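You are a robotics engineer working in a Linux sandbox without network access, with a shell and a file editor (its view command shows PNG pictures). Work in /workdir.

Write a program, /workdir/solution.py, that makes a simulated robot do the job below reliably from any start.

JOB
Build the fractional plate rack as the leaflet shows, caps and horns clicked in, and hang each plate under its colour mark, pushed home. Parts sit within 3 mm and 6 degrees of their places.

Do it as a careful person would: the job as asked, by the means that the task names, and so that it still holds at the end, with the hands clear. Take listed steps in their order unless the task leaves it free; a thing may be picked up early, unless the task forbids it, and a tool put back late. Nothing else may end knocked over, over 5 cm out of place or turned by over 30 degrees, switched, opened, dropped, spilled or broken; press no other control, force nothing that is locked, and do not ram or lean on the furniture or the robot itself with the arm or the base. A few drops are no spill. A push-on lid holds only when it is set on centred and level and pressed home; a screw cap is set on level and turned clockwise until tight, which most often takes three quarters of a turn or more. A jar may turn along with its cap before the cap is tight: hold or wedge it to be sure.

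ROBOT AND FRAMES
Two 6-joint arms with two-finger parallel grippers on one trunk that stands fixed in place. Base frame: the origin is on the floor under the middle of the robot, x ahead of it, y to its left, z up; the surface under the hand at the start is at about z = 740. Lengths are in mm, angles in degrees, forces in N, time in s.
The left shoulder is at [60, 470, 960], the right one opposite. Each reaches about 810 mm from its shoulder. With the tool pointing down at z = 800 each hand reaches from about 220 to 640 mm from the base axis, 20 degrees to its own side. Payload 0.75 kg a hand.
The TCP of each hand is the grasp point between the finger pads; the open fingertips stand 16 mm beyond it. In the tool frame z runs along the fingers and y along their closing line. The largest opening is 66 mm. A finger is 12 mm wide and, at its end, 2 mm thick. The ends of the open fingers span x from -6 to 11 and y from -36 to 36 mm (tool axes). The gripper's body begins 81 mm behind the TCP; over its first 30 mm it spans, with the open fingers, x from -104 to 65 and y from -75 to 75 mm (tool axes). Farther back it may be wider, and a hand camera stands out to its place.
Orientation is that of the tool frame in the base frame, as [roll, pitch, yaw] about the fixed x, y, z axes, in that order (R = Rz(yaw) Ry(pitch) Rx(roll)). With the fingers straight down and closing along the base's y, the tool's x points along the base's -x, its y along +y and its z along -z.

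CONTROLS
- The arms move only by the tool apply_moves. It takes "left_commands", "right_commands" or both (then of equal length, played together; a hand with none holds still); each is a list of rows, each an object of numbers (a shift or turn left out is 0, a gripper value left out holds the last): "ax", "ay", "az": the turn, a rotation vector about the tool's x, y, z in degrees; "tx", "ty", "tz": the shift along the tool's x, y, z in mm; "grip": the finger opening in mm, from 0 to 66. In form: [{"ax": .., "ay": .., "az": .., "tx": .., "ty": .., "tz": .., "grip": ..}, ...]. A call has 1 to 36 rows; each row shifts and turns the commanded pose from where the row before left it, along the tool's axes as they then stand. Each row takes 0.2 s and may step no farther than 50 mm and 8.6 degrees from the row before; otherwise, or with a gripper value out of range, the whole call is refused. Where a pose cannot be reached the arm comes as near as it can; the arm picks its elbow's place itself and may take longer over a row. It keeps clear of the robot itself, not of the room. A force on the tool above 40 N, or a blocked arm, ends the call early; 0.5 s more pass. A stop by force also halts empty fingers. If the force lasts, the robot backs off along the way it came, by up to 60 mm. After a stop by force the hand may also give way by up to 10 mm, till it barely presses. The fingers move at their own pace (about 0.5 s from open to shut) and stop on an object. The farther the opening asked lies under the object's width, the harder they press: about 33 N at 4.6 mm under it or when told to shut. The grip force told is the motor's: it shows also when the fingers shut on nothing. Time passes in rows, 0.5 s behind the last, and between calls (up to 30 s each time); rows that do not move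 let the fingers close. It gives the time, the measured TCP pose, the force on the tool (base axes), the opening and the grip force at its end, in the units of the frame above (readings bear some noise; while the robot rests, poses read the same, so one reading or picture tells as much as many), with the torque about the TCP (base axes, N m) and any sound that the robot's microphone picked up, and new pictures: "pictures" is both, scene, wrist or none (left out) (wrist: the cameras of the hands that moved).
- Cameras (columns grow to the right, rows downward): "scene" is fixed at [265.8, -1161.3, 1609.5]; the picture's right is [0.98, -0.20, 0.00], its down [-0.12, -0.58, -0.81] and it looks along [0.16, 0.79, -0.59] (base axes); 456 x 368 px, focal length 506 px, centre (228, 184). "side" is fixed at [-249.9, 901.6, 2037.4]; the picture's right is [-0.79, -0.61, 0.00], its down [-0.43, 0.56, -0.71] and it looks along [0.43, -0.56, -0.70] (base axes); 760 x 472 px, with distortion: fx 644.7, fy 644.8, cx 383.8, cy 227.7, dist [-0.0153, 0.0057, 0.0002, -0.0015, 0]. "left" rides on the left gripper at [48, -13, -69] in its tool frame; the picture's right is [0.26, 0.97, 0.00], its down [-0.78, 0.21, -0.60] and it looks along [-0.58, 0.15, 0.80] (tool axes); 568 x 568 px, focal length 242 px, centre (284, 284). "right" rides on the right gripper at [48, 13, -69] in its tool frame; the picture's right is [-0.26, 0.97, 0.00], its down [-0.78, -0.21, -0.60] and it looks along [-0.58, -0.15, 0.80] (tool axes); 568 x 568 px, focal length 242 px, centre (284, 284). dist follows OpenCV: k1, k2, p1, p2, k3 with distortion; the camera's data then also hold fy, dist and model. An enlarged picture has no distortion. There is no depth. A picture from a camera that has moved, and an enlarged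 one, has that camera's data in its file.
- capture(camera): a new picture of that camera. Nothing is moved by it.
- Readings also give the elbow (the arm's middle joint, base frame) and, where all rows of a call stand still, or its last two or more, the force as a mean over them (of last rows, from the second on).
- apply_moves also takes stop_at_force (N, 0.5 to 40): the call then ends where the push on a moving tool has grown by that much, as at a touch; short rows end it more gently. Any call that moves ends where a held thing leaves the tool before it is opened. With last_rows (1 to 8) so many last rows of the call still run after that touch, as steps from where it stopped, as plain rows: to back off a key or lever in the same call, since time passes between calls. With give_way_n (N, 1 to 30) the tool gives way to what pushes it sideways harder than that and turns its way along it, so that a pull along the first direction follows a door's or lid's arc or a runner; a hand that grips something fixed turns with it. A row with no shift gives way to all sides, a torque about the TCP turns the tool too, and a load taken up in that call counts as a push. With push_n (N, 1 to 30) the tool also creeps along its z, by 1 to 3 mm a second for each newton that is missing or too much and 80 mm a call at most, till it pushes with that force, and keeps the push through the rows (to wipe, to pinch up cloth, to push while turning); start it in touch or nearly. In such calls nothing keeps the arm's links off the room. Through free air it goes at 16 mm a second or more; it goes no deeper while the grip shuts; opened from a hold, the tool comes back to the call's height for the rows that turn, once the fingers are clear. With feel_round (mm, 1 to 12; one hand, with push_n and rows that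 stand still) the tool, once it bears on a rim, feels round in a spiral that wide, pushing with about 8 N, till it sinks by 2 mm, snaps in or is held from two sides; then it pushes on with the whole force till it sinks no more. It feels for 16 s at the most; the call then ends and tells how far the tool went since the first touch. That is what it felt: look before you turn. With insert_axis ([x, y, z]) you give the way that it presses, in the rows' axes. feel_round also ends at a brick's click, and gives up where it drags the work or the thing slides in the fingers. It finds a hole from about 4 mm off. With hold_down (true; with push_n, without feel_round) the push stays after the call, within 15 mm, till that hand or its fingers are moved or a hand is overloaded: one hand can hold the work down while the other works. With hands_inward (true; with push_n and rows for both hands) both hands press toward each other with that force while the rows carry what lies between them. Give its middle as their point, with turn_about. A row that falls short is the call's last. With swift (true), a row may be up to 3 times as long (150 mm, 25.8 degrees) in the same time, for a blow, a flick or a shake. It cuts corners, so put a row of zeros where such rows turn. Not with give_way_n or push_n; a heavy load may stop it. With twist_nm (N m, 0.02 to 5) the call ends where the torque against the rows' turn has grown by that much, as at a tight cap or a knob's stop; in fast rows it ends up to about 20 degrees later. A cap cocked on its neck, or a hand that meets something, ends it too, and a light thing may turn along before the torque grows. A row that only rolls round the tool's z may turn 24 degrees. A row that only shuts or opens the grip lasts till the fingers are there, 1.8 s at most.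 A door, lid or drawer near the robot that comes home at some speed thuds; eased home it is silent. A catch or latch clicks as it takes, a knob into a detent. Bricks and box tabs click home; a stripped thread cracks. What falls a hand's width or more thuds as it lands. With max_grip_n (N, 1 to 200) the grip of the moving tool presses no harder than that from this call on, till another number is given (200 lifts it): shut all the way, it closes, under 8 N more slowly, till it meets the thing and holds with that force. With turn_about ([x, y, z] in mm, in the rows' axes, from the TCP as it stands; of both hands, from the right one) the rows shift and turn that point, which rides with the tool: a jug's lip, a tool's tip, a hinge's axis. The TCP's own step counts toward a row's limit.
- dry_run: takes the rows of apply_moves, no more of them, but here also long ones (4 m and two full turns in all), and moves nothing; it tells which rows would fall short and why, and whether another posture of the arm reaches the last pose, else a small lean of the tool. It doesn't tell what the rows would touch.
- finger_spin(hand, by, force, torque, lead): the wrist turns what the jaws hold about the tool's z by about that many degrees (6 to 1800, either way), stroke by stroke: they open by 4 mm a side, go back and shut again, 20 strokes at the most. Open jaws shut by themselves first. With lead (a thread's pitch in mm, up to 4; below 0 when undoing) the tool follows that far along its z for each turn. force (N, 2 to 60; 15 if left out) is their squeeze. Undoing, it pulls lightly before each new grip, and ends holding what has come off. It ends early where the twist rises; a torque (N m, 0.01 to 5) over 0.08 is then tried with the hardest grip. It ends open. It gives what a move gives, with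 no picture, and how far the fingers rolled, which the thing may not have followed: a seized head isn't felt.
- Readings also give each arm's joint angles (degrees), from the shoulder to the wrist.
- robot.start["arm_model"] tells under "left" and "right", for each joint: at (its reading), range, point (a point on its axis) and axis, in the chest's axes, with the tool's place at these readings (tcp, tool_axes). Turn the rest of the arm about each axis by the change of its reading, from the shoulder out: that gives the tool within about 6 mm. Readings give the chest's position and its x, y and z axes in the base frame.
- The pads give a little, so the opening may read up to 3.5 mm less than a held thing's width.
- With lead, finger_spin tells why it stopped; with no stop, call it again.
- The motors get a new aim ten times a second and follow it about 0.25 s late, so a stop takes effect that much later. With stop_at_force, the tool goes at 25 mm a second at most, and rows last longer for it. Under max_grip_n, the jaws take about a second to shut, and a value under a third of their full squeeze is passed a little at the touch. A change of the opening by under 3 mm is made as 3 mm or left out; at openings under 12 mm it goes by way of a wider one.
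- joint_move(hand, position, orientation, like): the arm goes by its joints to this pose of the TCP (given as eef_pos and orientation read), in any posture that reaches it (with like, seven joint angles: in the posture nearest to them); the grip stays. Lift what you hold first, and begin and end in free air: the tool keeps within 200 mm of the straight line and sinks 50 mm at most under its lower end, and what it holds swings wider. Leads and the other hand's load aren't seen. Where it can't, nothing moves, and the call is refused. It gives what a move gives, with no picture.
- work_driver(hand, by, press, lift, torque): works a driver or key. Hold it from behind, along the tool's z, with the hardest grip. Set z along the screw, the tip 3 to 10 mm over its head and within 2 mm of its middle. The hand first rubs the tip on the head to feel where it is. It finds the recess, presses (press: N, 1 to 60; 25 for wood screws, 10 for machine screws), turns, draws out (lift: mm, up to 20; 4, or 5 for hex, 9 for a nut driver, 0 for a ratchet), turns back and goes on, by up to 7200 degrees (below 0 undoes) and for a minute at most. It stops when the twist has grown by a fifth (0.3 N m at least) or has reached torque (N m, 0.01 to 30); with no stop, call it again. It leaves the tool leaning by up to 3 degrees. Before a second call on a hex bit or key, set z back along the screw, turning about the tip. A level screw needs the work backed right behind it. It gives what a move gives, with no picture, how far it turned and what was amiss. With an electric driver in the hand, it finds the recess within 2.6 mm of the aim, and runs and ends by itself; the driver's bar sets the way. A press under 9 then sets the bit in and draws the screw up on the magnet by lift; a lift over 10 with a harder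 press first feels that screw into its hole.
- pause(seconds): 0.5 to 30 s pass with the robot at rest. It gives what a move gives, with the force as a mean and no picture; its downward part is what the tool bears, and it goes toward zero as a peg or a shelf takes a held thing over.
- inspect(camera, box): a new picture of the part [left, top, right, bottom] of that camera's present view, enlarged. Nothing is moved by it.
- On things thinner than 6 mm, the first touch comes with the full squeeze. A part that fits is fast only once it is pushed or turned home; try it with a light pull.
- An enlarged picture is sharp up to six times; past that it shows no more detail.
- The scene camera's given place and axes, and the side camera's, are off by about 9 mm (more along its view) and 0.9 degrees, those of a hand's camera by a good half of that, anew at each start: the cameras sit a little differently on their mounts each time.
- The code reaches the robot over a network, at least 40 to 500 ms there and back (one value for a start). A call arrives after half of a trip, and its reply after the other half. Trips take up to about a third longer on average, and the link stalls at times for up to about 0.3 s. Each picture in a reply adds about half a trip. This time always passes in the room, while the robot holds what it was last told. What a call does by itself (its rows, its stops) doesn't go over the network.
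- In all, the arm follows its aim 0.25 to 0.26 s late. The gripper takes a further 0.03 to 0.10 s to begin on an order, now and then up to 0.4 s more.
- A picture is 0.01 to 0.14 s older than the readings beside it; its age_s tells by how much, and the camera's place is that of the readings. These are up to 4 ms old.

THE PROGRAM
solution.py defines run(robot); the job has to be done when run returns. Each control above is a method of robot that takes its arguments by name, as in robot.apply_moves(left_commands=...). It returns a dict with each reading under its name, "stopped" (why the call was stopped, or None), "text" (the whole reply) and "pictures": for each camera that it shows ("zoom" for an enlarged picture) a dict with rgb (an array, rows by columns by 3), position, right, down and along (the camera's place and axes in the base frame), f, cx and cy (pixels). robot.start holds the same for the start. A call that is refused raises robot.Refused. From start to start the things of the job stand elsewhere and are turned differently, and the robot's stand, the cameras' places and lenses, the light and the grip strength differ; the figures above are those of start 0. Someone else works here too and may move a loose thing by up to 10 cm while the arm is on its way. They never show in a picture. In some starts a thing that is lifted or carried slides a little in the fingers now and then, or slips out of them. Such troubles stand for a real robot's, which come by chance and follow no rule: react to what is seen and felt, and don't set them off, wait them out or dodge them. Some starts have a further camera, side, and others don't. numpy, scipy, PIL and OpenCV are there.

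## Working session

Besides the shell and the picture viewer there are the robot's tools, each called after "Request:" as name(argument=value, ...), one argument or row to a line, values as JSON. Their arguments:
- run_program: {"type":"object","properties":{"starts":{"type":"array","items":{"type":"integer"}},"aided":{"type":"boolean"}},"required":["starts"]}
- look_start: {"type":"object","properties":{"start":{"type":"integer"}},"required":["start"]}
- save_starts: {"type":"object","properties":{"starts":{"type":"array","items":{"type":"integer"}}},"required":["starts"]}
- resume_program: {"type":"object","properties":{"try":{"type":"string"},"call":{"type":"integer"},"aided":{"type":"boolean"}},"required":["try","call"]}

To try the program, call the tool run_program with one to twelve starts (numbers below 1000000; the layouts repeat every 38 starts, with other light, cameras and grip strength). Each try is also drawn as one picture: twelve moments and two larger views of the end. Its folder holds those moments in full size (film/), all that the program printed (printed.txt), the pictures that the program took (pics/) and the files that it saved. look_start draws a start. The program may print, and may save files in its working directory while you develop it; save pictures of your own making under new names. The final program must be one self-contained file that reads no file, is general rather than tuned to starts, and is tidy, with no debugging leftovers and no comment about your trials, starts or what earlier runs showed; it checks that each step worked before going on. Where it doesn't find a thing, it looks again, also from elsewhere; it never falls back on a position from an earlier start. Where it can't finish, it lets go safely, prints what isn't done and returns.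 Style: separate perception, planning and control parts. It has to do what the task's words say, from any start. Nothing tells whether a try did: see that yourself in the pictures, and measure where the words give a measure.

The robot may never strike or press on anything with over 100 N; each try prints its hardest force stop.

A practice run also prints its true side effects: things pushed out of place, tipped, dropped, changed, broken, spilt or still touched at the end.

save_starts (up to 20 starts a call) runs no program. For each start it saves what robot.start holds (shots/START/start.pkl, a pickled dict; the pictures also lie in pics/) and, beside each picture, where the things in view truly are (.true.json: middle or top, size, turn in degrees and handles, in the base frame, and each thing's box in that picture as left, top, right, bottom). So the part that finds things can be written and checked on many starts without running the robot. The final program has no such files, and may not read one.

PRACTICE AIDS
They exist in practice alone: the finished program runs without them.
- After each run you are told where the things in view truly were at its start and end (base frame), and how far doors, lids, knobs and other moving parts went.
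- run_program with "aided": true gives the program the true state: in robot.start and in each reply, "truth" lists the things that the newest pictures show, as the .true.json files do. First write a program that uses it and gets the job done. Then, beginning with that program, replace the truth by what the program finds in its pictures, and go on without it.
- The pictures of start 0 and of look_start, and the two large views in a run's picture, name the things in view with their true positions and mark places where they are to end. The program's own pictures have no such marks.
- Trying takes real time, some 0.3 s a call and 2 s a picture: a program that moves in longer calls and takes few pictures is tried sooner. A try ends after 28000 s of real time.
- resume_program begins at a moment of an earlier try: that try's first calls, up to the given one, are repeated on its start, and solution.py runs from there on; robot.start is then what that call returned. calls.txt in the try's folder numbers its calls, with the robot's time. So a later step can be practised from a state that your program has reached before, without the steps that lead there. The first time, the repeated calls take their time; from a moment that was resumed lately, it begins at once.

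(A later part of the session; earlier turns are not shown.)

```bash
cd /workdir && dev/lg 17 24 192 | grep -v ' [lr] move' | cut -c1-150; grep bear runs/017_start0/printed.txt | sed -n '20,60p' | sed -E 's/ +/ /g' | awk '{printf "%s %s %s %s %s %s %s %s; ",$1,$4,$5,$6,$7,$8,$9,$NF}' | cut -c1-1500
```

```text
26 meas panel q0.77/480 d[0. 0.2 -0.1 -0. 0. -0.1] at [-0.5 1.5 131.4] r[2.4 0.2 -0.2] err [-0.4 0.4 0.4] yaw -90.0 tilt 90 
31 r touch 15 err [-0.8 1.7 -1.5 -0.1 0.1 0.2] F[12.9 9. -3.] g11.7
32 r touch 3 err [-1.1 1.4 -0.4 0.1 -0.1 0.2] F[-10.8 -5.9 -3.3] g11.7
33 r touch 21 err [0.1 -0.1 -1.8 0.1 0.1 0.1] F[-0.9 -2.2 0.8] g11.7
35 meas panel q0.81/500 d[0. 0.2 -0.1 0. 0.1 0.1] at [-0.7 -0.9 88.3] r[0.1 0.2 0.2] err [-0.5 -0. 0.3] yaw -90.0 tilt 90 
36 r touch 76 err [0.4 0.9 2.3 0.1 -0.1 0.2] F[-2.3 -0.2 4.3] g11.7
37 r grip 20.0 -> 19.6 0.0N
40 meas panel q0.88/725 d[-1.1 -0.4 0.1 -0.2 0. -0.2] at [-0.5 0.9 12.5] r[-0. -0.1 -0.] err [0.4 -0.1 0.5] yaw -90.0 tilt 90 
40 === STEP 1 the left cap
40 plan cap 3.6 right w30.2 q[37 35 118 -70 44 -43] z[0.5 -0.4 -0.8] q[41 56 48 35 55 114] z[0. 0.6 -0.8]
40 plan cap none
42 meas cap q0.89/68 d[0.5 -0.2 0.4 -0. -0.5 0.4] at [-36.2 -232.8 11.4] r[-0.3 -0.5 48.7] err [-0.1 -0.9 0.9] yaw -42.0 tilt 0 
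44 meas cap q0.93/83 d[0.1 -0.1 0.1 -0.1 -0.2 -0.3] at [-36.1 -233. 11.5] r[-0.5 -0.6 48.4] err [-0. -1. 1.] yaw -42.0 tilt 0 
46 r grip 0 -> 29.5 32.8N
52 meas cap q0.86/213 d[-1.4 1.2 0. -2.6 -0.1 -0.7] at [3.8 167.9 138.] r[-0.3 4.1 179.3] err [-0.2 0.7 0.5] yaw 89.0 tilt 1 
57 r touch 11 err [-0.5 1.6 1.4 0.2 -0. -0.1] F[-4.6 -3.7 3.2] g29.5
58 r push 6 moved [0.5 0.5 -0.3 0. -0.1 0.] F[-4.2 -3. 9.1] g29.5
59 r push 9 moved [0.1 -0. 0.1 0.1 0.1 0.1] F[-7. -6.1 14.2] g29.5
60 r push 12 moved [0.1 0.1 -0.3 0.3 0.4 0.1] F[-4.7 -4.8 17.] g29.5
61 r push 15 moved [0. -0.1 -0.2 0.1 0.1 0.2] F[-2.9 -3.4 18.6] g29.5
62 TEXT heard: snap
62 r push 18 moved [0.1 -0.4 -0.5 0.1 0.1 -0.1] F[3. 0.5 23.4] g29.5
63 r push 0 moved [-0. 0.2 -0.2 0. 0.2 -0.1] F[5.9 5.6 0.2] g29.5
64 r grip 38.2 -> 38.5 0.1N
67 meas cap q0.88/221 d[-0. -1.7 -0.1 -1.6 -0.3 0.2] at [0.2 167.3 113.7] r[-0.7 -1.3 -179.7] err [0.2 0.3 0.2] yaw 90.0 tilt 0 
67 === STEP 2 the right cap
67 plan cap 3.8 right w30.2 q[16 63 45 -10 62 -99] z[0.2 -0.1 -1.] q[30 27 91 -18 60 -53] z[0.2 -0.2 -1.]
69 meas cap q0.88/67 d[0.3 0.9 0. 0. 0.3 0.3] at [177.4 -210.8 11.] r[0.1 0.3 27.6] err [0.4 0.2 0.5] yaw -62.0 tilt 0 
72 meas cap q0.82/91 d[-0.5 0.2 -0.3 0.1 -0.4 -0.1] at [176.9 -210.6 10.7] r[0. -0.1 27.4] err [-0.1 0.4 0.2] yaw -62.0 tilt 0 
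74 r grip 0 -> 30.1 33.1N
79 meas cap q0.88/221 d[2. -0.6 1.6 -1.7 -3.1 0.2] at [-1.9 -168.4 142.9] r[-1.4 -3.2 0.1] err [0.3 0.5 0.4] yaw -89.0 tilt 3 
83 r touch 13 err [0.6 0. 1.5 0. -0.4 -0.1] F[1.1 0.8 6.] g30.0
84 r push 6 moved [0.3 -0. -0.4 -0. -0.2 0.1] F[1.3 1.4 13.3] g30.0
85 TEXT heard: snap
85 r push 9 moved [-0.3 0.1 -0.9 -0. 0.1 0.2] F[3.9 1.9 14.1] g30.1
86 r push 0 moved [-0.2 0.2 -0.1 -0.1 0.1 0.1] F[-0.5 0.5 -3.1] g30.1
87 r grip 38.2 -> 38.1 0.0N
90 meas cap q0.85/207 d[-0.4 -0.2 0.2 -1.3 0.2 -0.] at [0. -166.9 113.8] r[-1.4 -0.2 0.2] err [0. 0. 0.3] yaw -89.0 tilt 0 
90 === STEP 3 the horn under the orange mark
90 plan horn 2.9 right w47.0 q[14 38 91 -12 33 22] z[0.3 -0. -0.9] q[51 44 73 -8 37 58] z[0.3 0.3 -0.9]
90 plan horn 3.0 right w47.0 q[9 38 94 -26 34 26] z[0.3 -0.2 -0.9] q[51 44 73 -8 37 58] z[0.3 0.3 -0.9]
90 plan horn 3.0 right w47.0 q[-10 38 93 21 35 -26] z[0.3 0.2 -0.9] q[51 44 73 -8 37 58] z[0.3 0.3 -0.9]
92 meas horn q0.93/107 d[-0. -0. -0. 0. 0.3 0.] at [85.1 -240.9 27.5] r[-0. 0.3 0.] 
95 meas horn q0.94/137 d[-0.1 -0.1 -0.3 0. 0.2 0.1] at [85. -241. 27.2] r[-0. 0.5 0.1] 
97 r grip 0 -> 46.9 32.7N
103 meas horn q0.62/358 d[0.7 1.4 -1.4 -0.2 -0.2 -0.4] at [-62.1 115.1 66.8] r[19.2 -0.4 0.1] 
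106 r touch 14 err [-1.3 0.3 -1.1 -0.2 0. 0.] F[-8.8 -8.3 0.7] g46.6
107 r push 6 moved [1.2 -0.5 0.5 -0.2 -0.1 -0.2] F[-2.3 7.2 -6.3] g46.6
108 r push 9 moved [0.1 -0. 0.2 0.1 -0. 0.] F[-9.1 0.6 -6.7] g46.6
109 r push 12 moved [0. 0. -0. 0. 0.1 -0.1] F[-5.3 6.9 -6.9] g46.6
110 r push 15 moved [0.3 0.1 0.1 0.1 -0. -0.1] F[-10.5 5.9 -6.7] g46.6
111 r push 18 moved [1.6 -0.4 0.6 0.1 -0.2 -0.2] F[-14.4 5. -8.3] g46.6
112 TEXT heard: snap, pop
112 r push 21 moved [9.4 -2.9 3.2 1. -0.6 -1.] F[-6.7 16.1 -9.1] g46.6
113 r push 0 moved [-0.1 -0.5 0.3 -0. -0.1 -0.2] F[3.3 2.9 -1.5] g46.6
114 r grip 55.0 -> 54.6 0.0N
116 bear right q0.40/897 [-0.5 -0.4 -0.3 -0.1 0. 0.] BAD
116 bear right q0.42/902 [-0.8 4.7 5.4 -1.7 0.1 -0.2] BAD
117 bear left q0.09/648 [0.1 -0.1 -0.2 0. -0. 0.] BAD
117 meas horn q0.44/219 d[-0.5 0.8 -8. 0. -0.5 -2.6] at [-21.4 110.8 65.1] r[19.9 -2.2 -4.] BAD
117 press plan ('left', array([0.9, 0.1, -0.5]), array([0.4, 0.5, 0.8]))
120 bear left q0.41/658 [0.7 -0.4 1.7 -0. -0.2 0.1] BAD
120 bear left q0.42/652 [1.2 -2.4 3.8 0.4 0.4 0.6] BAD
122 l touch 21 err [-0.9 -0.4 -1.6 0.2 0. -0.1] F[-4.8 10.4 4.1] g0.0
123 l push 6 moved [10.7 6.6 0.5 -0. -0.2 1.] F[-2.4 -2.3 -2.3] g0.0
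124 l push 0 moved [-0.2 -0.2 0.1 -0.1 0.1 0.1] F[-1.8 7.5 1.6] g0.0
127 bear left q0.43/653 [0.1 -0.6 1.8 0.1 -0.1 0.1] BAD
127 bear left q0.44/651 [0.4 -0.8 3.2 0.3 0.2 0.2] BAD
128 bear right q0.27/898 [-1.3 0.3 -1.4 0. -0. -0.1] BAD
128 meas horn q0.63/303 d[1. -0. -1.1 0. 0.5 -0.5] at [-31.6 113.6 68.4] r[19.9 0.3 -0.6] 
128 === STEP 4 the horn under the teal mark
128 plan horn 3.0 right w47.0 q[17 38 109 -95 34 -90] z[0.6 -0.4 -0.7] q[54 34 98 -58 37 -82] z[0.6 -0. -0.8]
128 plan horn 3.1 right w47.0 q[-14 40 93 38 38 -40] z[0.3 0.3 -0.9] q[45 33 94 -19 34 60] z[0.3 0.2 -0.9]
130 meas horn q0.91/103 d[-0.2 -0.2 -0.3 -0. 0.1 0.2] at [84.9 -321.1 27.2] r[-0. 0.1 0.2] 
132 meas horn q0.93/131 d[0. 0.4 0.2 0. -0.1 0.] at [84.9 -320.7 27.3] r[-0. 0. 0.2] 
134 r grip 0 -> 48.9 33.2N
139 bear right q0.21/338 [0.9 -0.2 0.4 -0.3 -0.2 0.2] BAD
140 bear left q0.45/377 [1.1 -0.1 0.6 0.1 -0.3 -0.] BAD
140 meas horn q0.83/308 d[0.9 4.3 1.9 -0.4 -0.6 -0.1] at [-66.9 -0.6 71.6] r[27.7 0.2 1.1] 
143 r touch 15 err [-0.6 0.2 -0.5 0. -0.1 -0.4] F[-5.6 -7. 0.6] g46.4
144 r push 6 moved [4.5 -2.1 1.1 0.2 -0.2 -0.4] F[-3.3 2. -6.2] g46.4
145 r push 9 moved [0.3 0.3 0. 0.2 0.1 -0.1] F[-8.6 1.6 -6.] g46.4
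146 r push 12 moved [0. 0.1 0. 0.2 0.1 -0.1] F[-13.7 -1.2 -5.9] g46.4
147 r push 15 moved [0.2 0.1 0.2 0.2 -0. -0.1] F[-14.1 1.2 -7.5] g46.4
148 r push 18 moved [0.2 -0.1 -0. -0.1 0.2 0.] F[-17. 1.9 -8.7] g46.4
149 TEXT heard: snap
149 r push 21 moved [1.2 0.2 -0.3 0.2 0.1 -0.] F[-20.2 0.9 -9.8] g46.4
150 r push 0 moved [-0.5 -0.3 0.1 0. -0. 0.1] F[0.5 1.5 -2.8] g46.4
151 r grip 55.0 -> 55.4 0.0N
153 bear right q0.26/717 [-0. 0. 0.9 -0.2 -0.2 0.4] BAD
154 meas horn q0.86/339 d[-6.6 2.3 -0.5 0. 0.9 0.4] at [-32.9 0.9 69.3] r[28.9 0.6 -1.] 
154 === STEP 5 the horn under the white mark
154 plan horn 3.0 right w47.0 q[-10 38 93 23 35 -25] z[0.3 0.2 -0.9] q[36 26 105 -22 35 53] z[0.3 -0. -0.9]
156 meas horn q0.95/108 d[-0.1 -0.5 -0. 0. 0.3 0.] at [85. -401.4 27.5] r[-0. 0.3 0.] 
158 meas horn q0.94/137 d[-0.2 0.1 -0. 0. 0.1 0.] at [84.8 -401.4 27.4] r[-0. 0.4 0.1] 
160 r grip 0 -> 46.4 32.3N
164 bear right q0.47/455 [0.5 -1.9 -0.2 0. -0.1 -0.1] BAD
165 meas horn q0.64/355 d[1.2 1.6 -4.2 -0.4 -0. -1.] at [-67.8 -109.7 67.1] r[-10.9 0.2 1.1] 
169 r touch 17 err [1. -1.3 -1.2 -0.1 0.3 -0.3] F[-9.2 -4.9 1.7] g46.4
170 r push 6 moved [0.4 0.2 0.2 0.1 -0. 0.] F[-7.8 1.3 -5.9] g46.4
171 r push 9 moved [0.3 -0. 0.6 -0. 0.1 -0.] F[-9.5 2.5 -5.3] g46.4
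172 r push 12 moved [0.3 -0.1 0.1 0.2 0.1 -0.1] F[-15.6 -2.7 -6.8] g46.4
173 r push 15 moved [0. 0.1 0.2 -0. 0.1 -0.] F[-16.1 1.3 -7.4] g46.4
174 r push 18 moved [0.4 -0.3 0. 0.1 0.1 0.] F[-16.1 1.2 -7.] g46.4
175 r push 21 moved [5.6 -1.4 2.2 0.5 -0.6 -0.2] F[-17.5 -0.8 -13.2] g46.4
176 r push 0 moved [-0.8 -0.5 -0. -0.1 0.2 -0.] F[-1.5 -0.1 -1.8] g46.4
177 r grip 55.0 -> 55.4 0.0N
179 bear right q0.28/551 [0.4 0.3 0.2 0.2 -0. -0.] BAD
180 bear left q0.49/727 [-0.9 1.4 2.9 -0.2 0.3 0.2] BAD
180 meas horn q0.28/230 d[-0.3 5.4 -3.5 -0.1 -1.8 -4.6] at [-25. -109.9 67.9] r[-10.5 -1.1 -5.9] BAD
180 press plan ('right', array([0.9, -0.4, -0.3]), array([-0.4, -0.9, 0.3]))
183 bear right q0.48/361 [0.2 -0.8 -1.1 -0. 0.1 -0.] BAD
185 r touch 24 err [0.7 1.5 -0. 0.1 -0. -0.1] F[-4. -5. 4.3] g0.0
186 r push 6 moved [7.5 -4.3 1.6 0.3 -0.1 -0.8] F[-2.2 1. -6.1] g0.0
187 r push 0 moved [2.4 -1.4 0.9 0.3 -0.1 -0.3] F[1. 0.3 -0.2] g0.0
191 meas horn q0.20/285 d[-0.4 1.8 -5.1 -0. -2.6 -0.8] at [-33.2 -109.9 64.5] r[-10.5 -2.6 -1.1] BAD
191 === STEP 6 the bumper under the orange mark
191 plan bumper 1.0 right w8.0 q[-17 21 113 21 56 58] z[0. 0.3 -0.9] q[41 46 65 27 54 117] z[0. 0.5 -0.9]
191 plan bumper 1.0 right w8.0 q[-16 26 104 21 59 61] z[0. 0.3 -0.9] q[41 46 65 27 54 117] z[0. 0.5 -0.9]
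191 plan bumper 1.0 right w8.0 q[-14 31 95 20 63 64] z[0. 0.3 -0.9] q[41 46 65 27 54 117] z[0. 0.5 -0.9]
[66 right q0.80/1375 [-0.1 0.5 -0.1 -0.1 ]; [67 left q0.78/426 [-0. 0.4 0.4 -0.1 ]; [69 right q0.68/363 [1.1 0.9 1.2 0.4 0.1]; [72 right q0.68/189 [ 0.3 -0.2 0.3 ]; [78 right q0.73/1028 [-0.6 0.8 0.2 -0.2 -0.1]; [79 left q0.74/1017 [ 0.9 0.7 0.1 0.2]; [89 right q0.77/1180 [ 0.1 0.5 0.2 ]; [90 left q0.76/1179 [-0.2 0.4 0. -0. ]; [92 right q0.83/271 [-0.1 0.3 0.6 -0. ]; [95 right q0.81/203 [-0.1 0.1 0.5 -0. ]; [102 right q0.72/682 [ 1.2 0.1 -0.8 ]; [103 left q0.76/629 [ 0.4 0.1 -0.6 0.1]; [116 right q0.40/897 [-0.5 -0.4 -0.3 -0.1 BAD; [116 right q0.42/902 [-0.8 4.7 5.4 -1.7 BAD; [117 left q0.09/648 [ 0.1 -0.1 -0.2 BAD; [117 left q0.66/710 [ 3.8 5. -7.5 -1.5]; [120 left q0.41/658 [ 0.7 -0.4 1.7 BAD; [120 left q0.42/652 [ 1.2 -2.4 3.8 BAD; [127 left q0.43/653 [ 0.1 -0.6 1.8 BAD; [127 left q0.44/651 [ 0.4 -0.8 3.2 BAD; [128 right q0.27/898 [-1.3 0.3 -1.4 0. BAD; [128 right q0.60/965 [ 1.5 -4.8 -4.7 -1.2]; [130 right q0.68/421 [ 0.4 -0. 0.7 -0.1]; [132 right q0.65/475 [ 0.2 -0.4 0.5 ]; [139 right q0.21/338 [ 0.9 -0.2 0.4 BAD; [139 right q0.87/331 [ 4.6 -3.9 -2.8 -1.4]; [140 left q0.45/377 [ 1.1 -0.1 0.6 BAD; [140 left q0.81/378 [ 5.9 1.4 -2.4 -1.1]; [153 right q0.26/717 [-0. 0. 0.9 -0.2 BAD; [153 right q0.71/751 [ 3.9 -2.9 -1.3 -1.5]; [154 left q0.70/430 [ 0.9 0.2 -0.1 -0.1]; [156 right q0.75/208 [-0.4 0.2 0.5 0.1 -0.1]; [158 right q0.84/128 [ 0.2 -0.1 0.4 ]; [164 right q0.47/455 [ 0.5 -1.9 -0.2 BAD; [164 right q0.76/434 [ 4.9 -0.1 -1.5 -1.9]; [165 left q0.58/420 [ 1.4 0.1 -1.2 -0.
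```

```bash
cd /workdir
python3 - <<'E'
import cv2,numpy as np
R='runs/017_start0/'
cv2.imwrite('tmp/a.png',np.vstack([cv2.imread(R+f) for f in('d117_horn.jpg','d191_horn.jpg')]))
E
```

```text
(no output)
```

View /workdir/tmp/a.png

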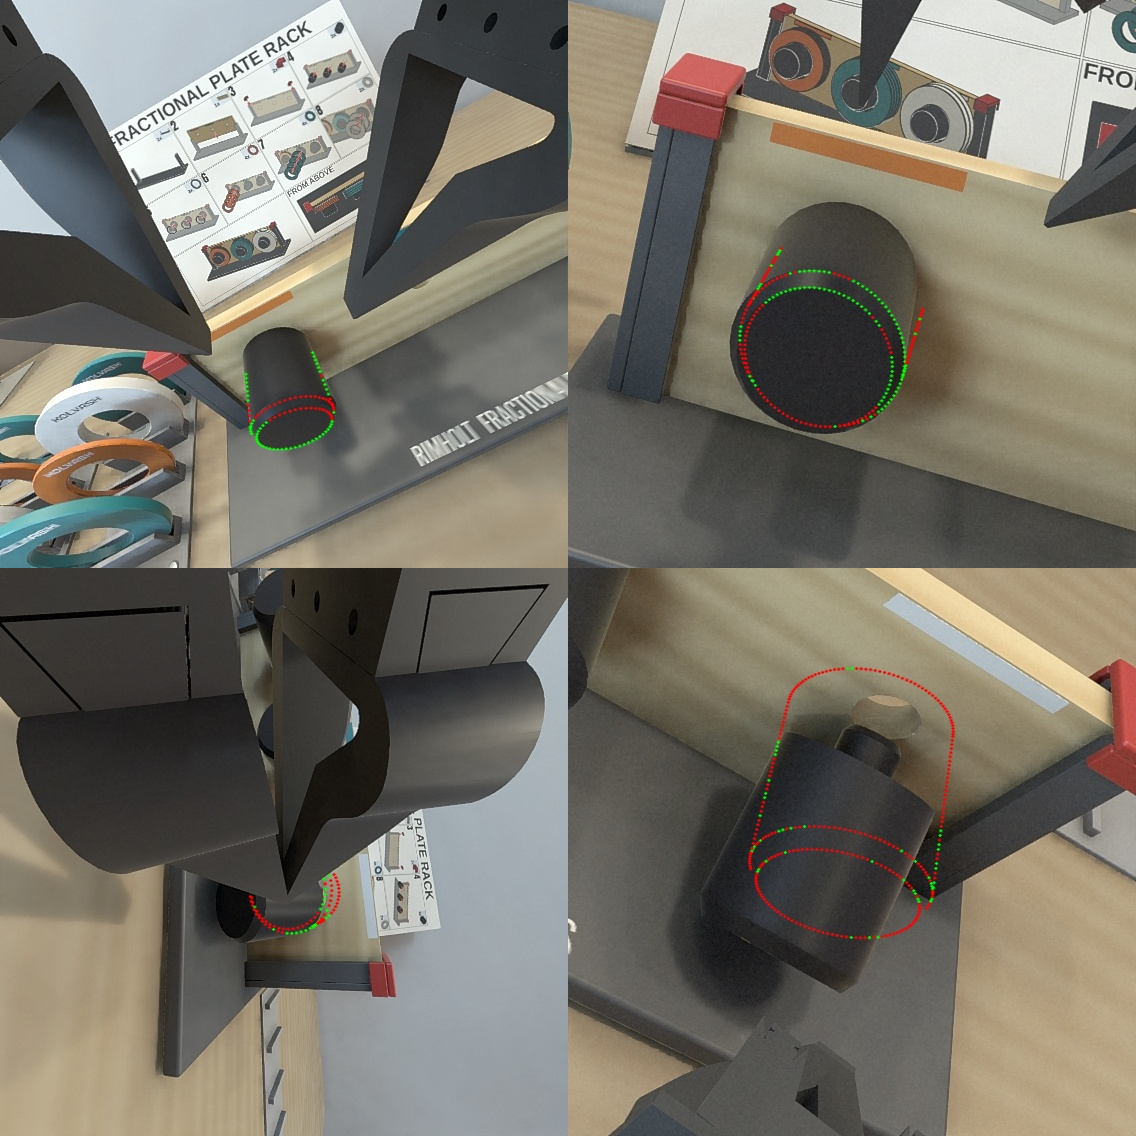

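```bash
cd /workdir && wc -l parts/*.py dev/*.py && cat parts/10_geometry.py parts/20_models.py
```

```text
   260 parts/10_geometry.py
   143 parts/20_models.py
   339 parts/30_perception.py
   107 parts/35_sight.py
   174 parts/40_arm.py
   126 parts/50_control.py
   288 parts/60_planning.py
   140 parts/70_handling.py
   237 parts/80_job.py
    53 dev/ba.py
    51 dev/ba2.py
    13 dev/build.py
    71 dev/cal.py
   104 dev/debug.py
    17 dev/err.py
    26 dev/err2.py
    21 dev/fing.py
    31 dev/fing2.py
    26 dev/g.py
    22 dev/geo.py
    47 dev/kin.py
    56 dev/lib0.py
    56 dev/model0.py
    15 dev/mont.py
    32 dev/plan.py
    16 dev/plot.py
     8 dev/pm.py
    65 dev/world2.py
     1 dev/y0.py
  2545 total
"""Builds the fractional plate rack and hangs the plates on it.

Parts of this file: geometry, models of the kit and the gripper, perception, the arms' model,
control, planning, and the job itself.  Lengths are in mm, angles in radians unless named so.
"""
from collections import namedtuple
from functools import partial
from itertools import product

import cv2
import numpy as np
from scipy.spatial import ConvexHull
from scipy.spatial.transform import Rotation

DEG = np.pi / 180
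EX, EY, EZ = np.eye(3)


# ======================================================================================
# Geometry: rigid poses (4 x 4 matrices) and simple solids
# ======================================================================================

def unit(v):
    v = np.asarray(v, float)
    return v / np.maximum(np.linalg.norm(v, axis=-1, keepdims=True), 1e-12)


def rot(vector):
    return cv2.Rodrigues(np.array(vector, float))[0]


def rotvec(matrix):
    return Rotation.from_matrix(matrix[:3, :3]).as_rotvec()


def pose(position=(0, 0, 0), rotation=np.eye(3)):
    out = np.eye(4)
    out[:3, :3], out[:3, 3] = rotation, position
    return out


def inverse(p):
    return pose(-p[:3, :3].T @ p[:3, 3], p[:3, :3].T)


def apply(p, points):
    return np.asarray(points, float) @ p[:3, :3].T + p[:3, 3]


def shifted(p, shift):
    return pose(shift) @ p


def motion(twist, centre):
    """The rigid motion that turns by twist[3:] about centre and shifts by twist[:3]."""
    turn = rot(twist[3:])
    return pose(centre + twist[:3] - turn @ centre, turn)


def difference(goal, now):
    """The shift and the turn, in the outer axes, that take one pose to another."""
    return np.r_[goal[:3, 3] - now[:3, 3], rotvec(goal[:3, :3] @ now[:3, :3].T)]


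def moved(p, twist):
    return motion(np.asarray(twist, float), p[:3, 3]) @ p


def spread(shift, turn_deg, axes=np.eye(3)):
    """Covariance of a pose from standard deviations along and about the given axes."""
    frame = np.kron(np.eye(2), axes)
    sigma = np.r_[np.broadcast_to(shift, 3), np.broadcast_to(turn_deg, 3) * DEG]
    return frame @ np.diag(sigma ** 2) @ frame.T


def pose_slopes(function, at, step=1e-5):
    """How the pose that a function gives shifts and turns with each of its arguments."""
    here = function(at)
    return np.array([difference(function(at + nudge), here) / step for nudge in step * np.eye(len(at))]).T


def sigmas(shift, turn_deg):
    return np.r_[[shift] * 3, [turn_deg * DEG] * 3]


def cube(middle, size):
    """The middles of a cube's faces."""
    return middle + np.r_[np.eye(3), -np.eye(3)] * size / 2


def thinned(points, pitch):
    return points[np.unique(np.round(points / pitch), axis=0, return_index=True)[1]]


class Belief:
    """A mean with its covariance."""

    def __init__(self, mean, sigma):
        self.mean, self.covariance = np.array(mean, float), np.diag(np.square(sigma))

    def fade(self, part, kept, sigma):
        """Lets a part drift back toward a mean of zero and a spread of sigma."""
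        scale = np.ones(len(self.mean))
        scale[part] = kept
        self.mean = self.mean * scale
        self.covariance = self.covariance * np.outer(scale, scale)
        self.covariance[part, part] += np.diag((1 - kept ** 2) * np.square(sigma))

    def observe(self, slopes, miss, noise):
        gain = self.covariance @ slopes.T @ np.linalg.inv(slopes @ self.covariance @ slopes.T + noise)
        self.mean = self.mean + gain @ miss
        self.covariance = self.covariance - gain @ slopes @ self.covariance


class Hull:
    """A convex solid whose edges are rounded by `bevel`."""

    def __init__(self, corners, colour, bevel=0.0, traced=True):
        self.corners = np.array(corners, float)
        self.colour, self.bevel, self.traced = colour, bevel, traced
        hull = ConvexHull(self.corners)
        normals = hull.equations[:, :3]
        edges = sorted((*sorted(set(hull.simplices[a]) & set(hull.simplices[b])), a, b)
                       for a in range(len(normals)) for b in hull.neighbors[a]
                       if a < b and normals[a] @ normals[b] < 0.995)
        first, last, left, right = np.array(edges).T
        self.faces = np.stack([normals[left], normals[right]], axis=1)
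        inset = bevel * self.faces.sum(1) / (1 + (normals[left] * normals[right]).sum(1))[:, None]
        self.start, self.span = self.corners[first] - inset, self.corners[last] - self.corners[first]
        self.planes, self.triangles = np.unique(hull.equations.round(4), axis=0), self.corners[hull.simplices]
        self.centre = (self.corners.min(0) + self.corners.max(0)) / 2
        self.radius = np.linalg.norm(self.corners - self.centre, axis=1).max()

    def outline(self, eye, pitch):
        """Edge points that face the eye, their tangents, and outward normals on the silhouette."""
        facing = np.einsum('efk,ek->ef', self.faces, eye - self.start) > 0
        length = np.linalg.norm(self.span, axis=1)
        tangent = self.span / length[:, None]
        middle = unit(self.faces.sum(1))
        out = unit(np.cross(tangent, eye - self.start))
        out *= np.sign((out * middle).sum(1))[:, None] * ~facing.all(1)[:, None]
        origin = self.start + self.bevel * np.where(facing.all(1)[:, None], middle, out)
        free = np.maximum(length - 2 * self.bevel, 0)
        count = np.round(free / pitch).astype(int) * facing.any(1)
        edge = np.repeat(np.arange(len(count)), count)
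        part = (np.arange(len(edge)) - np.repeat(np.cumsum(count) - count, count) + 0.5) / count[edge]
        along = self.bevel + part * free[edge]
        return origin[edge] + along[:, None] * tangent[edge], tangent[edge], out[edge]

    def entry(self, eye, rays):
        """How far along each unit ray the solid is entered; infinite for a miss."""
        slope = rays @ self.planes[:, :3].T
        room = -(self.planes[:, :3] @ eye + self.planes[:, 3] + 0.3 * self.bevel + 0.05)
        reach = room / np.where(slope == 0, 1e-12, slope)
        near = np.where(slope < 0, reach, 0).max(1)
        far = np.where(slope >= 0, reach, np.inf).min(1)
        return np.where(near < far, near, np.inf)

    def depth(self, points):
        """How deep points lie inside the solid; negative outside."""
        return -(points @ self.planes[:, :3].T + self.planes[:, 3]).max(-1)

    def skin(self, pitch):
        """Points on the surface, the corners among them."""
        count = int(2 * self.radius / pitch) + 2
        shares = np.array([(a, b, count - a - b) for a in range(count + 1) for b in range(count + 1 - a)]) / count
        return np.r_[self.corners, thinned((shares @ self.triangles).reshape(-1, 3), pitch)]


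def block(low, high, colour, bevel=0.0, traced=True):
    return Hull([(x, y, z) for x in (low[0], high[0]) for y in (low[1], high[1])
                 for z in (low[2], high[2])], colour, bevel, traced)


class Turned:
    """A solid of revolution about a line along x, from a closed profile of (x, radius) corners.

    `cores` are the tubes (from x, to x, inner radius, outer radius) that stand for its volume.
    """

    def __init__(self, profile, cores, colour, axis=(0, 0), traced=True):
        self.profile, self.cores = np.array(profile, float), cores
        self.colour, self.traced = colour, traced
        self.axis = np.r_[0.0, axis]
        side = np.roll(self.profile, -1, axis=0) - self.profile
        self.normals = unit(np.c_[-side[:, 1], side[:, 0]])
        low, high = self.profile[:, 0].min(), self.profile[:, 0].max()
        self.centre = self.axis + [(low + high) / 2, 0, 0]
        widest = self.profile[:, 1].max()
        self.radius = np.hypot((high - low) / 2, widest)
        self.corners = self.axis + [(x, y, z) for x in (low, high) for y in (-widest, widest)
                                    for z in (-widest, widest)]

    def outline(self, eye, pitch):
        eye = eye - self.axis
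        parts = []
        for k, (x, radius) in enumerate(self.profile):
            before, after = self.normals[k - 1], self.normals[k]
            if radius == 0:
                continue
            count = int(2 * np.pi * radius / pitch) + 6
            angle = (np.arange(count) + 0.5) * 2 * np.pi / count
            radial = np.c_[0 * angle, np.cos(angle), np.sin(angle)]
            points, tangent = x * EX + radius * radial, np.cross(EX, radial)
            faces = [n[0] * EX + n[1] * radial for n in (before, after)]
            facing = np.array([((eye - points) * face).sum(1) > 0 for face in faces])
            out = unit(np.cross(tangent, eye - points))
            out *= (np.sign((out * (faces[0] + faces[1])).sum(1)) * ~facing.all(0))[:, None]
            parts.append([a[facing.any(0)] for a in (points, tangent, out)])
            length = self.profile[(k + 1) % len(self.profile), 0] - x
            if after[1] > 0.999 and length > pitch and np.hypot(*eye[1:]) > radius:
                along = x + np.arange(pitch / 2, length, pitch)
                for sign in (-1, 1):
                    angle = np.arctan2(eye[2], eye[1]) + sign * np.arccos(radius / np.hypot(*eye[1:]))
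                    out = np.tile([0, np.cos(angle), np.sin(angle)], (len(along), 1))
                    parts.append([np.outer(along, EX) + radius * out, 0 * out + EX, out])
        points, tangent, out = (np.vstack(a) for a in zip(*parts))
        return points + self.axis, tangent, out

    def entry(self, eye, rays):
        eye = eye - self.axis
        forward = np.where(rays[:, 0] == 0, 1e-12, rays[:, 0])
        a = np.maximum((rays[:, 1:] ** 2).sum(1), 1e-12)
        closest = -(rays[:, 1:] @ eye[1:]) / a
        gap = eye[1:] @ eye[1:] - a * closest ** 2
        best = np.full(len(rays), np.inf)
        for low, high, inner, outer in self.cores:
            ends = (np.array([[low], [high]]) - eye[0]) / forward
            chord, hole = (np.sqrt(np.maximum(r ** 2 - gap, 0) / a) for r in (outer - 0.05, inner))
            near = np.maximum(ends.min(0), closest - chord)
            near = np.where(abs(near - closest) < hole, closest + hole, near)
            hit = (near < np.minimum(ends.max(0), closest + chord)) & (near > 0)
            best = np.where(hit, np.minimum(best, near), best)
        return best

    def depth(self, points):
        points = points - self.axis
        x, r = points[..., 0], np.hypot(points[..., 1], points[..., 2])
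        return np.max([np.min([x - low, high - x, outer - r, r - inner if inner else outer + 0 * r], axis=0)
                       for low, high, inner, outer in self.cores] or [0 * x - np.inf], axis=0)

    def skin(self, pitch):
        sides = zip(self.profile, np.roll(self.profile, -1, axis=0))
        rims = np.vstack([np.linspace(a, b, int(np.linalg.norm(b - a) / pitch) + 1, endpoint=False) for a, b in sides])
        return self.axis + [(x, radius * np.cos(angle), radius * np.sin(angle)) for x, radius in rims for angle in
                            np.linspace(0, 2 * np.pi, int(2 * np.pi * radius / pitch) + 1, endpoint=False)]


class Body:
    """A rigid thing: its solids in its own frame, and that frame's pose."""

    def __init__(self, kind, solids, where):
        self.kind, self.solids, self.pose = kind, solids, where

    def at(self, where):
        return Body(self.kind, self.solids, where)

    @property
    def position(self):
        return self.pose[:3, 3]


# ======================================================================================
# Models of the kit and of the gripper
#
# The kit's frame lies on the table under the middle of the panel's seat: x points away from
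# the robot, y along the panel, z up.  Every part has its own x along that x when it is built in.
# ======================================================================================

TABLE_Z = 740.0
TABLE_COLOUR = (165, 140, 100)
GREY, BLACK, STEEL = (72, 72, 72), (28, 28, 30), (125, 125, 125)
PLYWOOD, RED, PAPER, GRIPPER_GREY = (185, 165, 110), (170, 45, 45), (205, 205, 200), (50, 52, 56)

BASE_TOP, POST_TOP, POST_Y = 12.0, 112.5, 167.0
PANEL_HALF, PANEL_HEIGHT, PANEL_FACE = 170.0, 100.0, -6.0
HOLE_HEIGHT, HOLE_PITCH = 57.0, 112.6
HORN_RADIUS, HORN_LENGTH, PEG_LENGTH = 23.5, 52.2, 11.6
CAP_HEIGHT, CAP_TOP = 15.0, 4.0
BORE = 26.2
RINGS = {'bumper': (35.0, 8.0, (45, 45, 50)), 'orange': (44.0, 4.0, (190, 90, 35)),
         'teal': (48.0, 6.0, (40, 115, 120)), 'white': (52.0, 10.0, (195, 195, 195))}
MARKS = {'orange': HOLE_PITCH, 'teal': 0.0, 'white': -HOLE_PITCH}
SIDES = (-1, 1)


def panel_solids():
    solids = [block([PANEL_FACE, -PANEL_HALF, 0], [-PANEL_FACE, PANEL_HALF, PANEL_HEIGHT], PLYWOOD)]
    for colour, y in MARKS.items():
        solids.append(block([PANEL_FACE - 0.1, y - 30, PANEL_HEIGHT - 7.2], [PANEL_FACE, y + 30, PANEL_HEIGHT],
                            RINGS[colour][2]))
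        solids.append(Turned([(PANEL_FACE - 0.01, 0), (PANEL_FACE - 0.01, 9.5), (PANEL_FACE, 0)], [],
                             PLYWOOD, (y, HOLE_HEIGHT)))
    return solids


def cap_solids():
    """The origin is at the middle of the cap's underside, which comes to lie on the post."""
    return [block([-15.1, -10.5, 0], [15.1, 10.5, CAP_TOP], RED, 1.0)] + [
        block([s * 12.5, -10.5, CAP_TOP - CAP_HEIGHT], [s * 15.1, 10.5, 0], RED, 0.6) for s in SIDES]


def horn_solids():
    """The origin is at the middle of the horn's body; the peg points along x."""
    nose, back, tip = -HORN_LENGTH / 2, HORN_LENGTH / 2, HORN_LENGTH / 2 + PEG_LENGTH
    profile = [(nose, 0), (nose, 20.8), (nose + 4.5, HORN_RADIUS), (back, HORN_RADIUS), (back, 8.9),
               (tip - 2.1, 8.9), (tip, 6.8), (tip, 0)]
    cores = [(nose, nose + 4.5, 0, 20.8), (nose + 4.5, back, 0, HORN_RADIUS), (back, tip - 2.1, 0, 8.9)]
    return [Turned(profile, cores, BLACK)]


def ring_solids(radius, thickness, colour):
    half = thickness / 2
    return [Turned([(-half, BORE), (-half, radius), (half, radius), (half, BORE)],
                   [(-half, half, BORE, radius)], colour)]


SOLIDS = {'panel': panel_solids(), 'cap': cap_solids(), 'horn': horn_solids(),
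          **{kind: ring_solids(*size) for kind, size in RINGS.items()}}
LIFTS = {'panel': 45.0, 'cap': 45.0, 'horn': 60.0, 'bumper': 80.0, 'orange': 112.0, 'teal': 112.0, 'white': 112.0}
WEIGHTS = {'panel': 2.5, 'cap': 0.1, 'horn': 1.0, 'bumper': 0.2, 'orange': 1.2, 'teal': 2.4, 'white': 4.9}


class Part(Body):
    """A loose part.

    `firm`: it is held in its place, so cameras can take their bearings from it.
    `way_out`: the straight move that frees it.  `used`: a step of the job has claimed it.
    """

    def __init__(self, kind, where, firm=False):
        super().__init__(kind, SOLIDS[kind], where)
        self.firm, self.way_out, self.used = firm, LIFTS[kind] * EZ, False


def base_solids():
    solids = [block([-85, -190, 0], [35, 190, BASE_TOP], GREY, 1.5)]
    flange = ((11.5, BASE_TOP), (11.5, POST_TOP), (8.3, POST_TOP), (6.5, POST_TOP - 8), (6.5, BASE_TOP))
    for end in SIDES:
        solids.append(block([-11.5, end * 171, BASE_TOP], [11.5, end * 176, POST_TOP], GREY, 0.7))
        solids += [Hull([(s * x, end * y, z) for y in (158, 171) for x, z in flange], GREY, 0.5) for s in SIDES]
    return solids


def packed_kit(frame):
    """The fixtures, and the parts that come packed in them, for a kit whose frame is given."""
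    def part(kind, *position):
        return Part(kind, frame @ pose(position), firm=kind != 'panel')

    fixtures = [Body('base', base_solids(), frame)]
    parts = [part('panel', 105, 0, 6)] + [part('horn', 85.1, -240.9 - 80 * k, 27.5) for k in range(3)]
    clips = [block([105 + s * 6.7, y - 10, 0], [105 + s * 10, y + 10, 22], GREY, traced=False)
             for s in SIDES for y in (-110, 110)]
    fixtures.append(Body('holder', clips, frame))
    fixtures.append(Body('cradle', [block([60.1, -432.7, 0], [110.5, -208.3, 1.3], STEEL, 0.5)], frame))
    for y, kinds in ((262.9, ('orange', 'teal', 'orange', 'white', 'teal')),
                     (382.9, ('teal', 'orange', 'white', 'orange', 'teal')), (-392.3, ('bumper',) * 3)):
        solids = [block([-91, y - 36.5, 0], [36 * len(kinds) - 95, y + 36.5, 3.3], STEEL, 0.5)]
        for slot, kind in enumerate(kinds):
            x, (radius, thickness, _) = 36 * slot - 75, RINGS[kind]
            parts.append(part(kind, x, y, radius + 3.9))
            solids += [block([x + s * (thickness / 2 + 0.7), y - 31.3, 3.3],
                             [x + s * (thickness / 2 + 3.7), y + 31.3, 28.5], STEEL, 0.5) for s in SIDES]
        fixtures.append(Body('stand', solids, frame))
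    keep_out = Hull([(x + depth, y, z) for x, z in ((215, 50), (340, 270)) for depth in (0, 60) for y in (-280, 380)],
                    PAPER, traced=False)
    fixtures.append(Body('leaflet', [keep_out], frame))
    return fixtures, parts


class Scene:
    """What is known to stand on the table."""

    def __init__(self, frame):
        self.frame = frame
        self.fixtures, self.parts = packed_kit(frame)

    def bodies(self, *left_out):
        return [body for body in self.fixtures + self.parts if body not in left_out]

    def landmarks(self):
        return self.fixtures + [part for part in self.parts if part.firm]


TIP = np.array([3.7, 0.0, 16.0])
FINGER = ((-1.07, -0.34, 15.8), (8.43, 0, 16.5), (-1.07, 1.0, 15.8), (8.43, 1.35, 16.5),
          (-21.3, 5.3, -40), (-21.3, 6, -40), (19.0, 6.2, -40), (19.7, 26.5, -40))
CARRIAGE = [(x, y, z) for x, z in ((-23, -55), (-23, -82), (31, -82), (31, -52), (25, -35), (-15, -35))
            for y in (-1, 24)]
HAND_BODY = [Hull([(x, y, z) for x in (-18, 22) for y in (-75, 75) for z in (-81, -104)]
                  + [(x, y, z) for x in (-34, 36) for y in (-22, 22) for z in (-94, -108)], GRIPPER_GREY, traced=False),
             block([-34, -33, -225], [42, 33, -108], GRIPPER_GREY, traced=False),
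             block([-106, -22, -132], [-34, 22, -84], GRIPPER_GREY, traced=False)]


def finger_solids(corners, opening, traced):
    return [Hull([(x, s * (y + opening / 2), z) for x, y, z in corners], GRIPPER_GREY, traced=traced)
            for s in SIDES]


def hand_solids(opening):
    """The gripper in the tool's frame; only the fingers have edges that are looked for."""
    return finger_solids(FINGER, opening, True) + finger_solids(CARRIAGE, opening, False) + HAND_BODY
```

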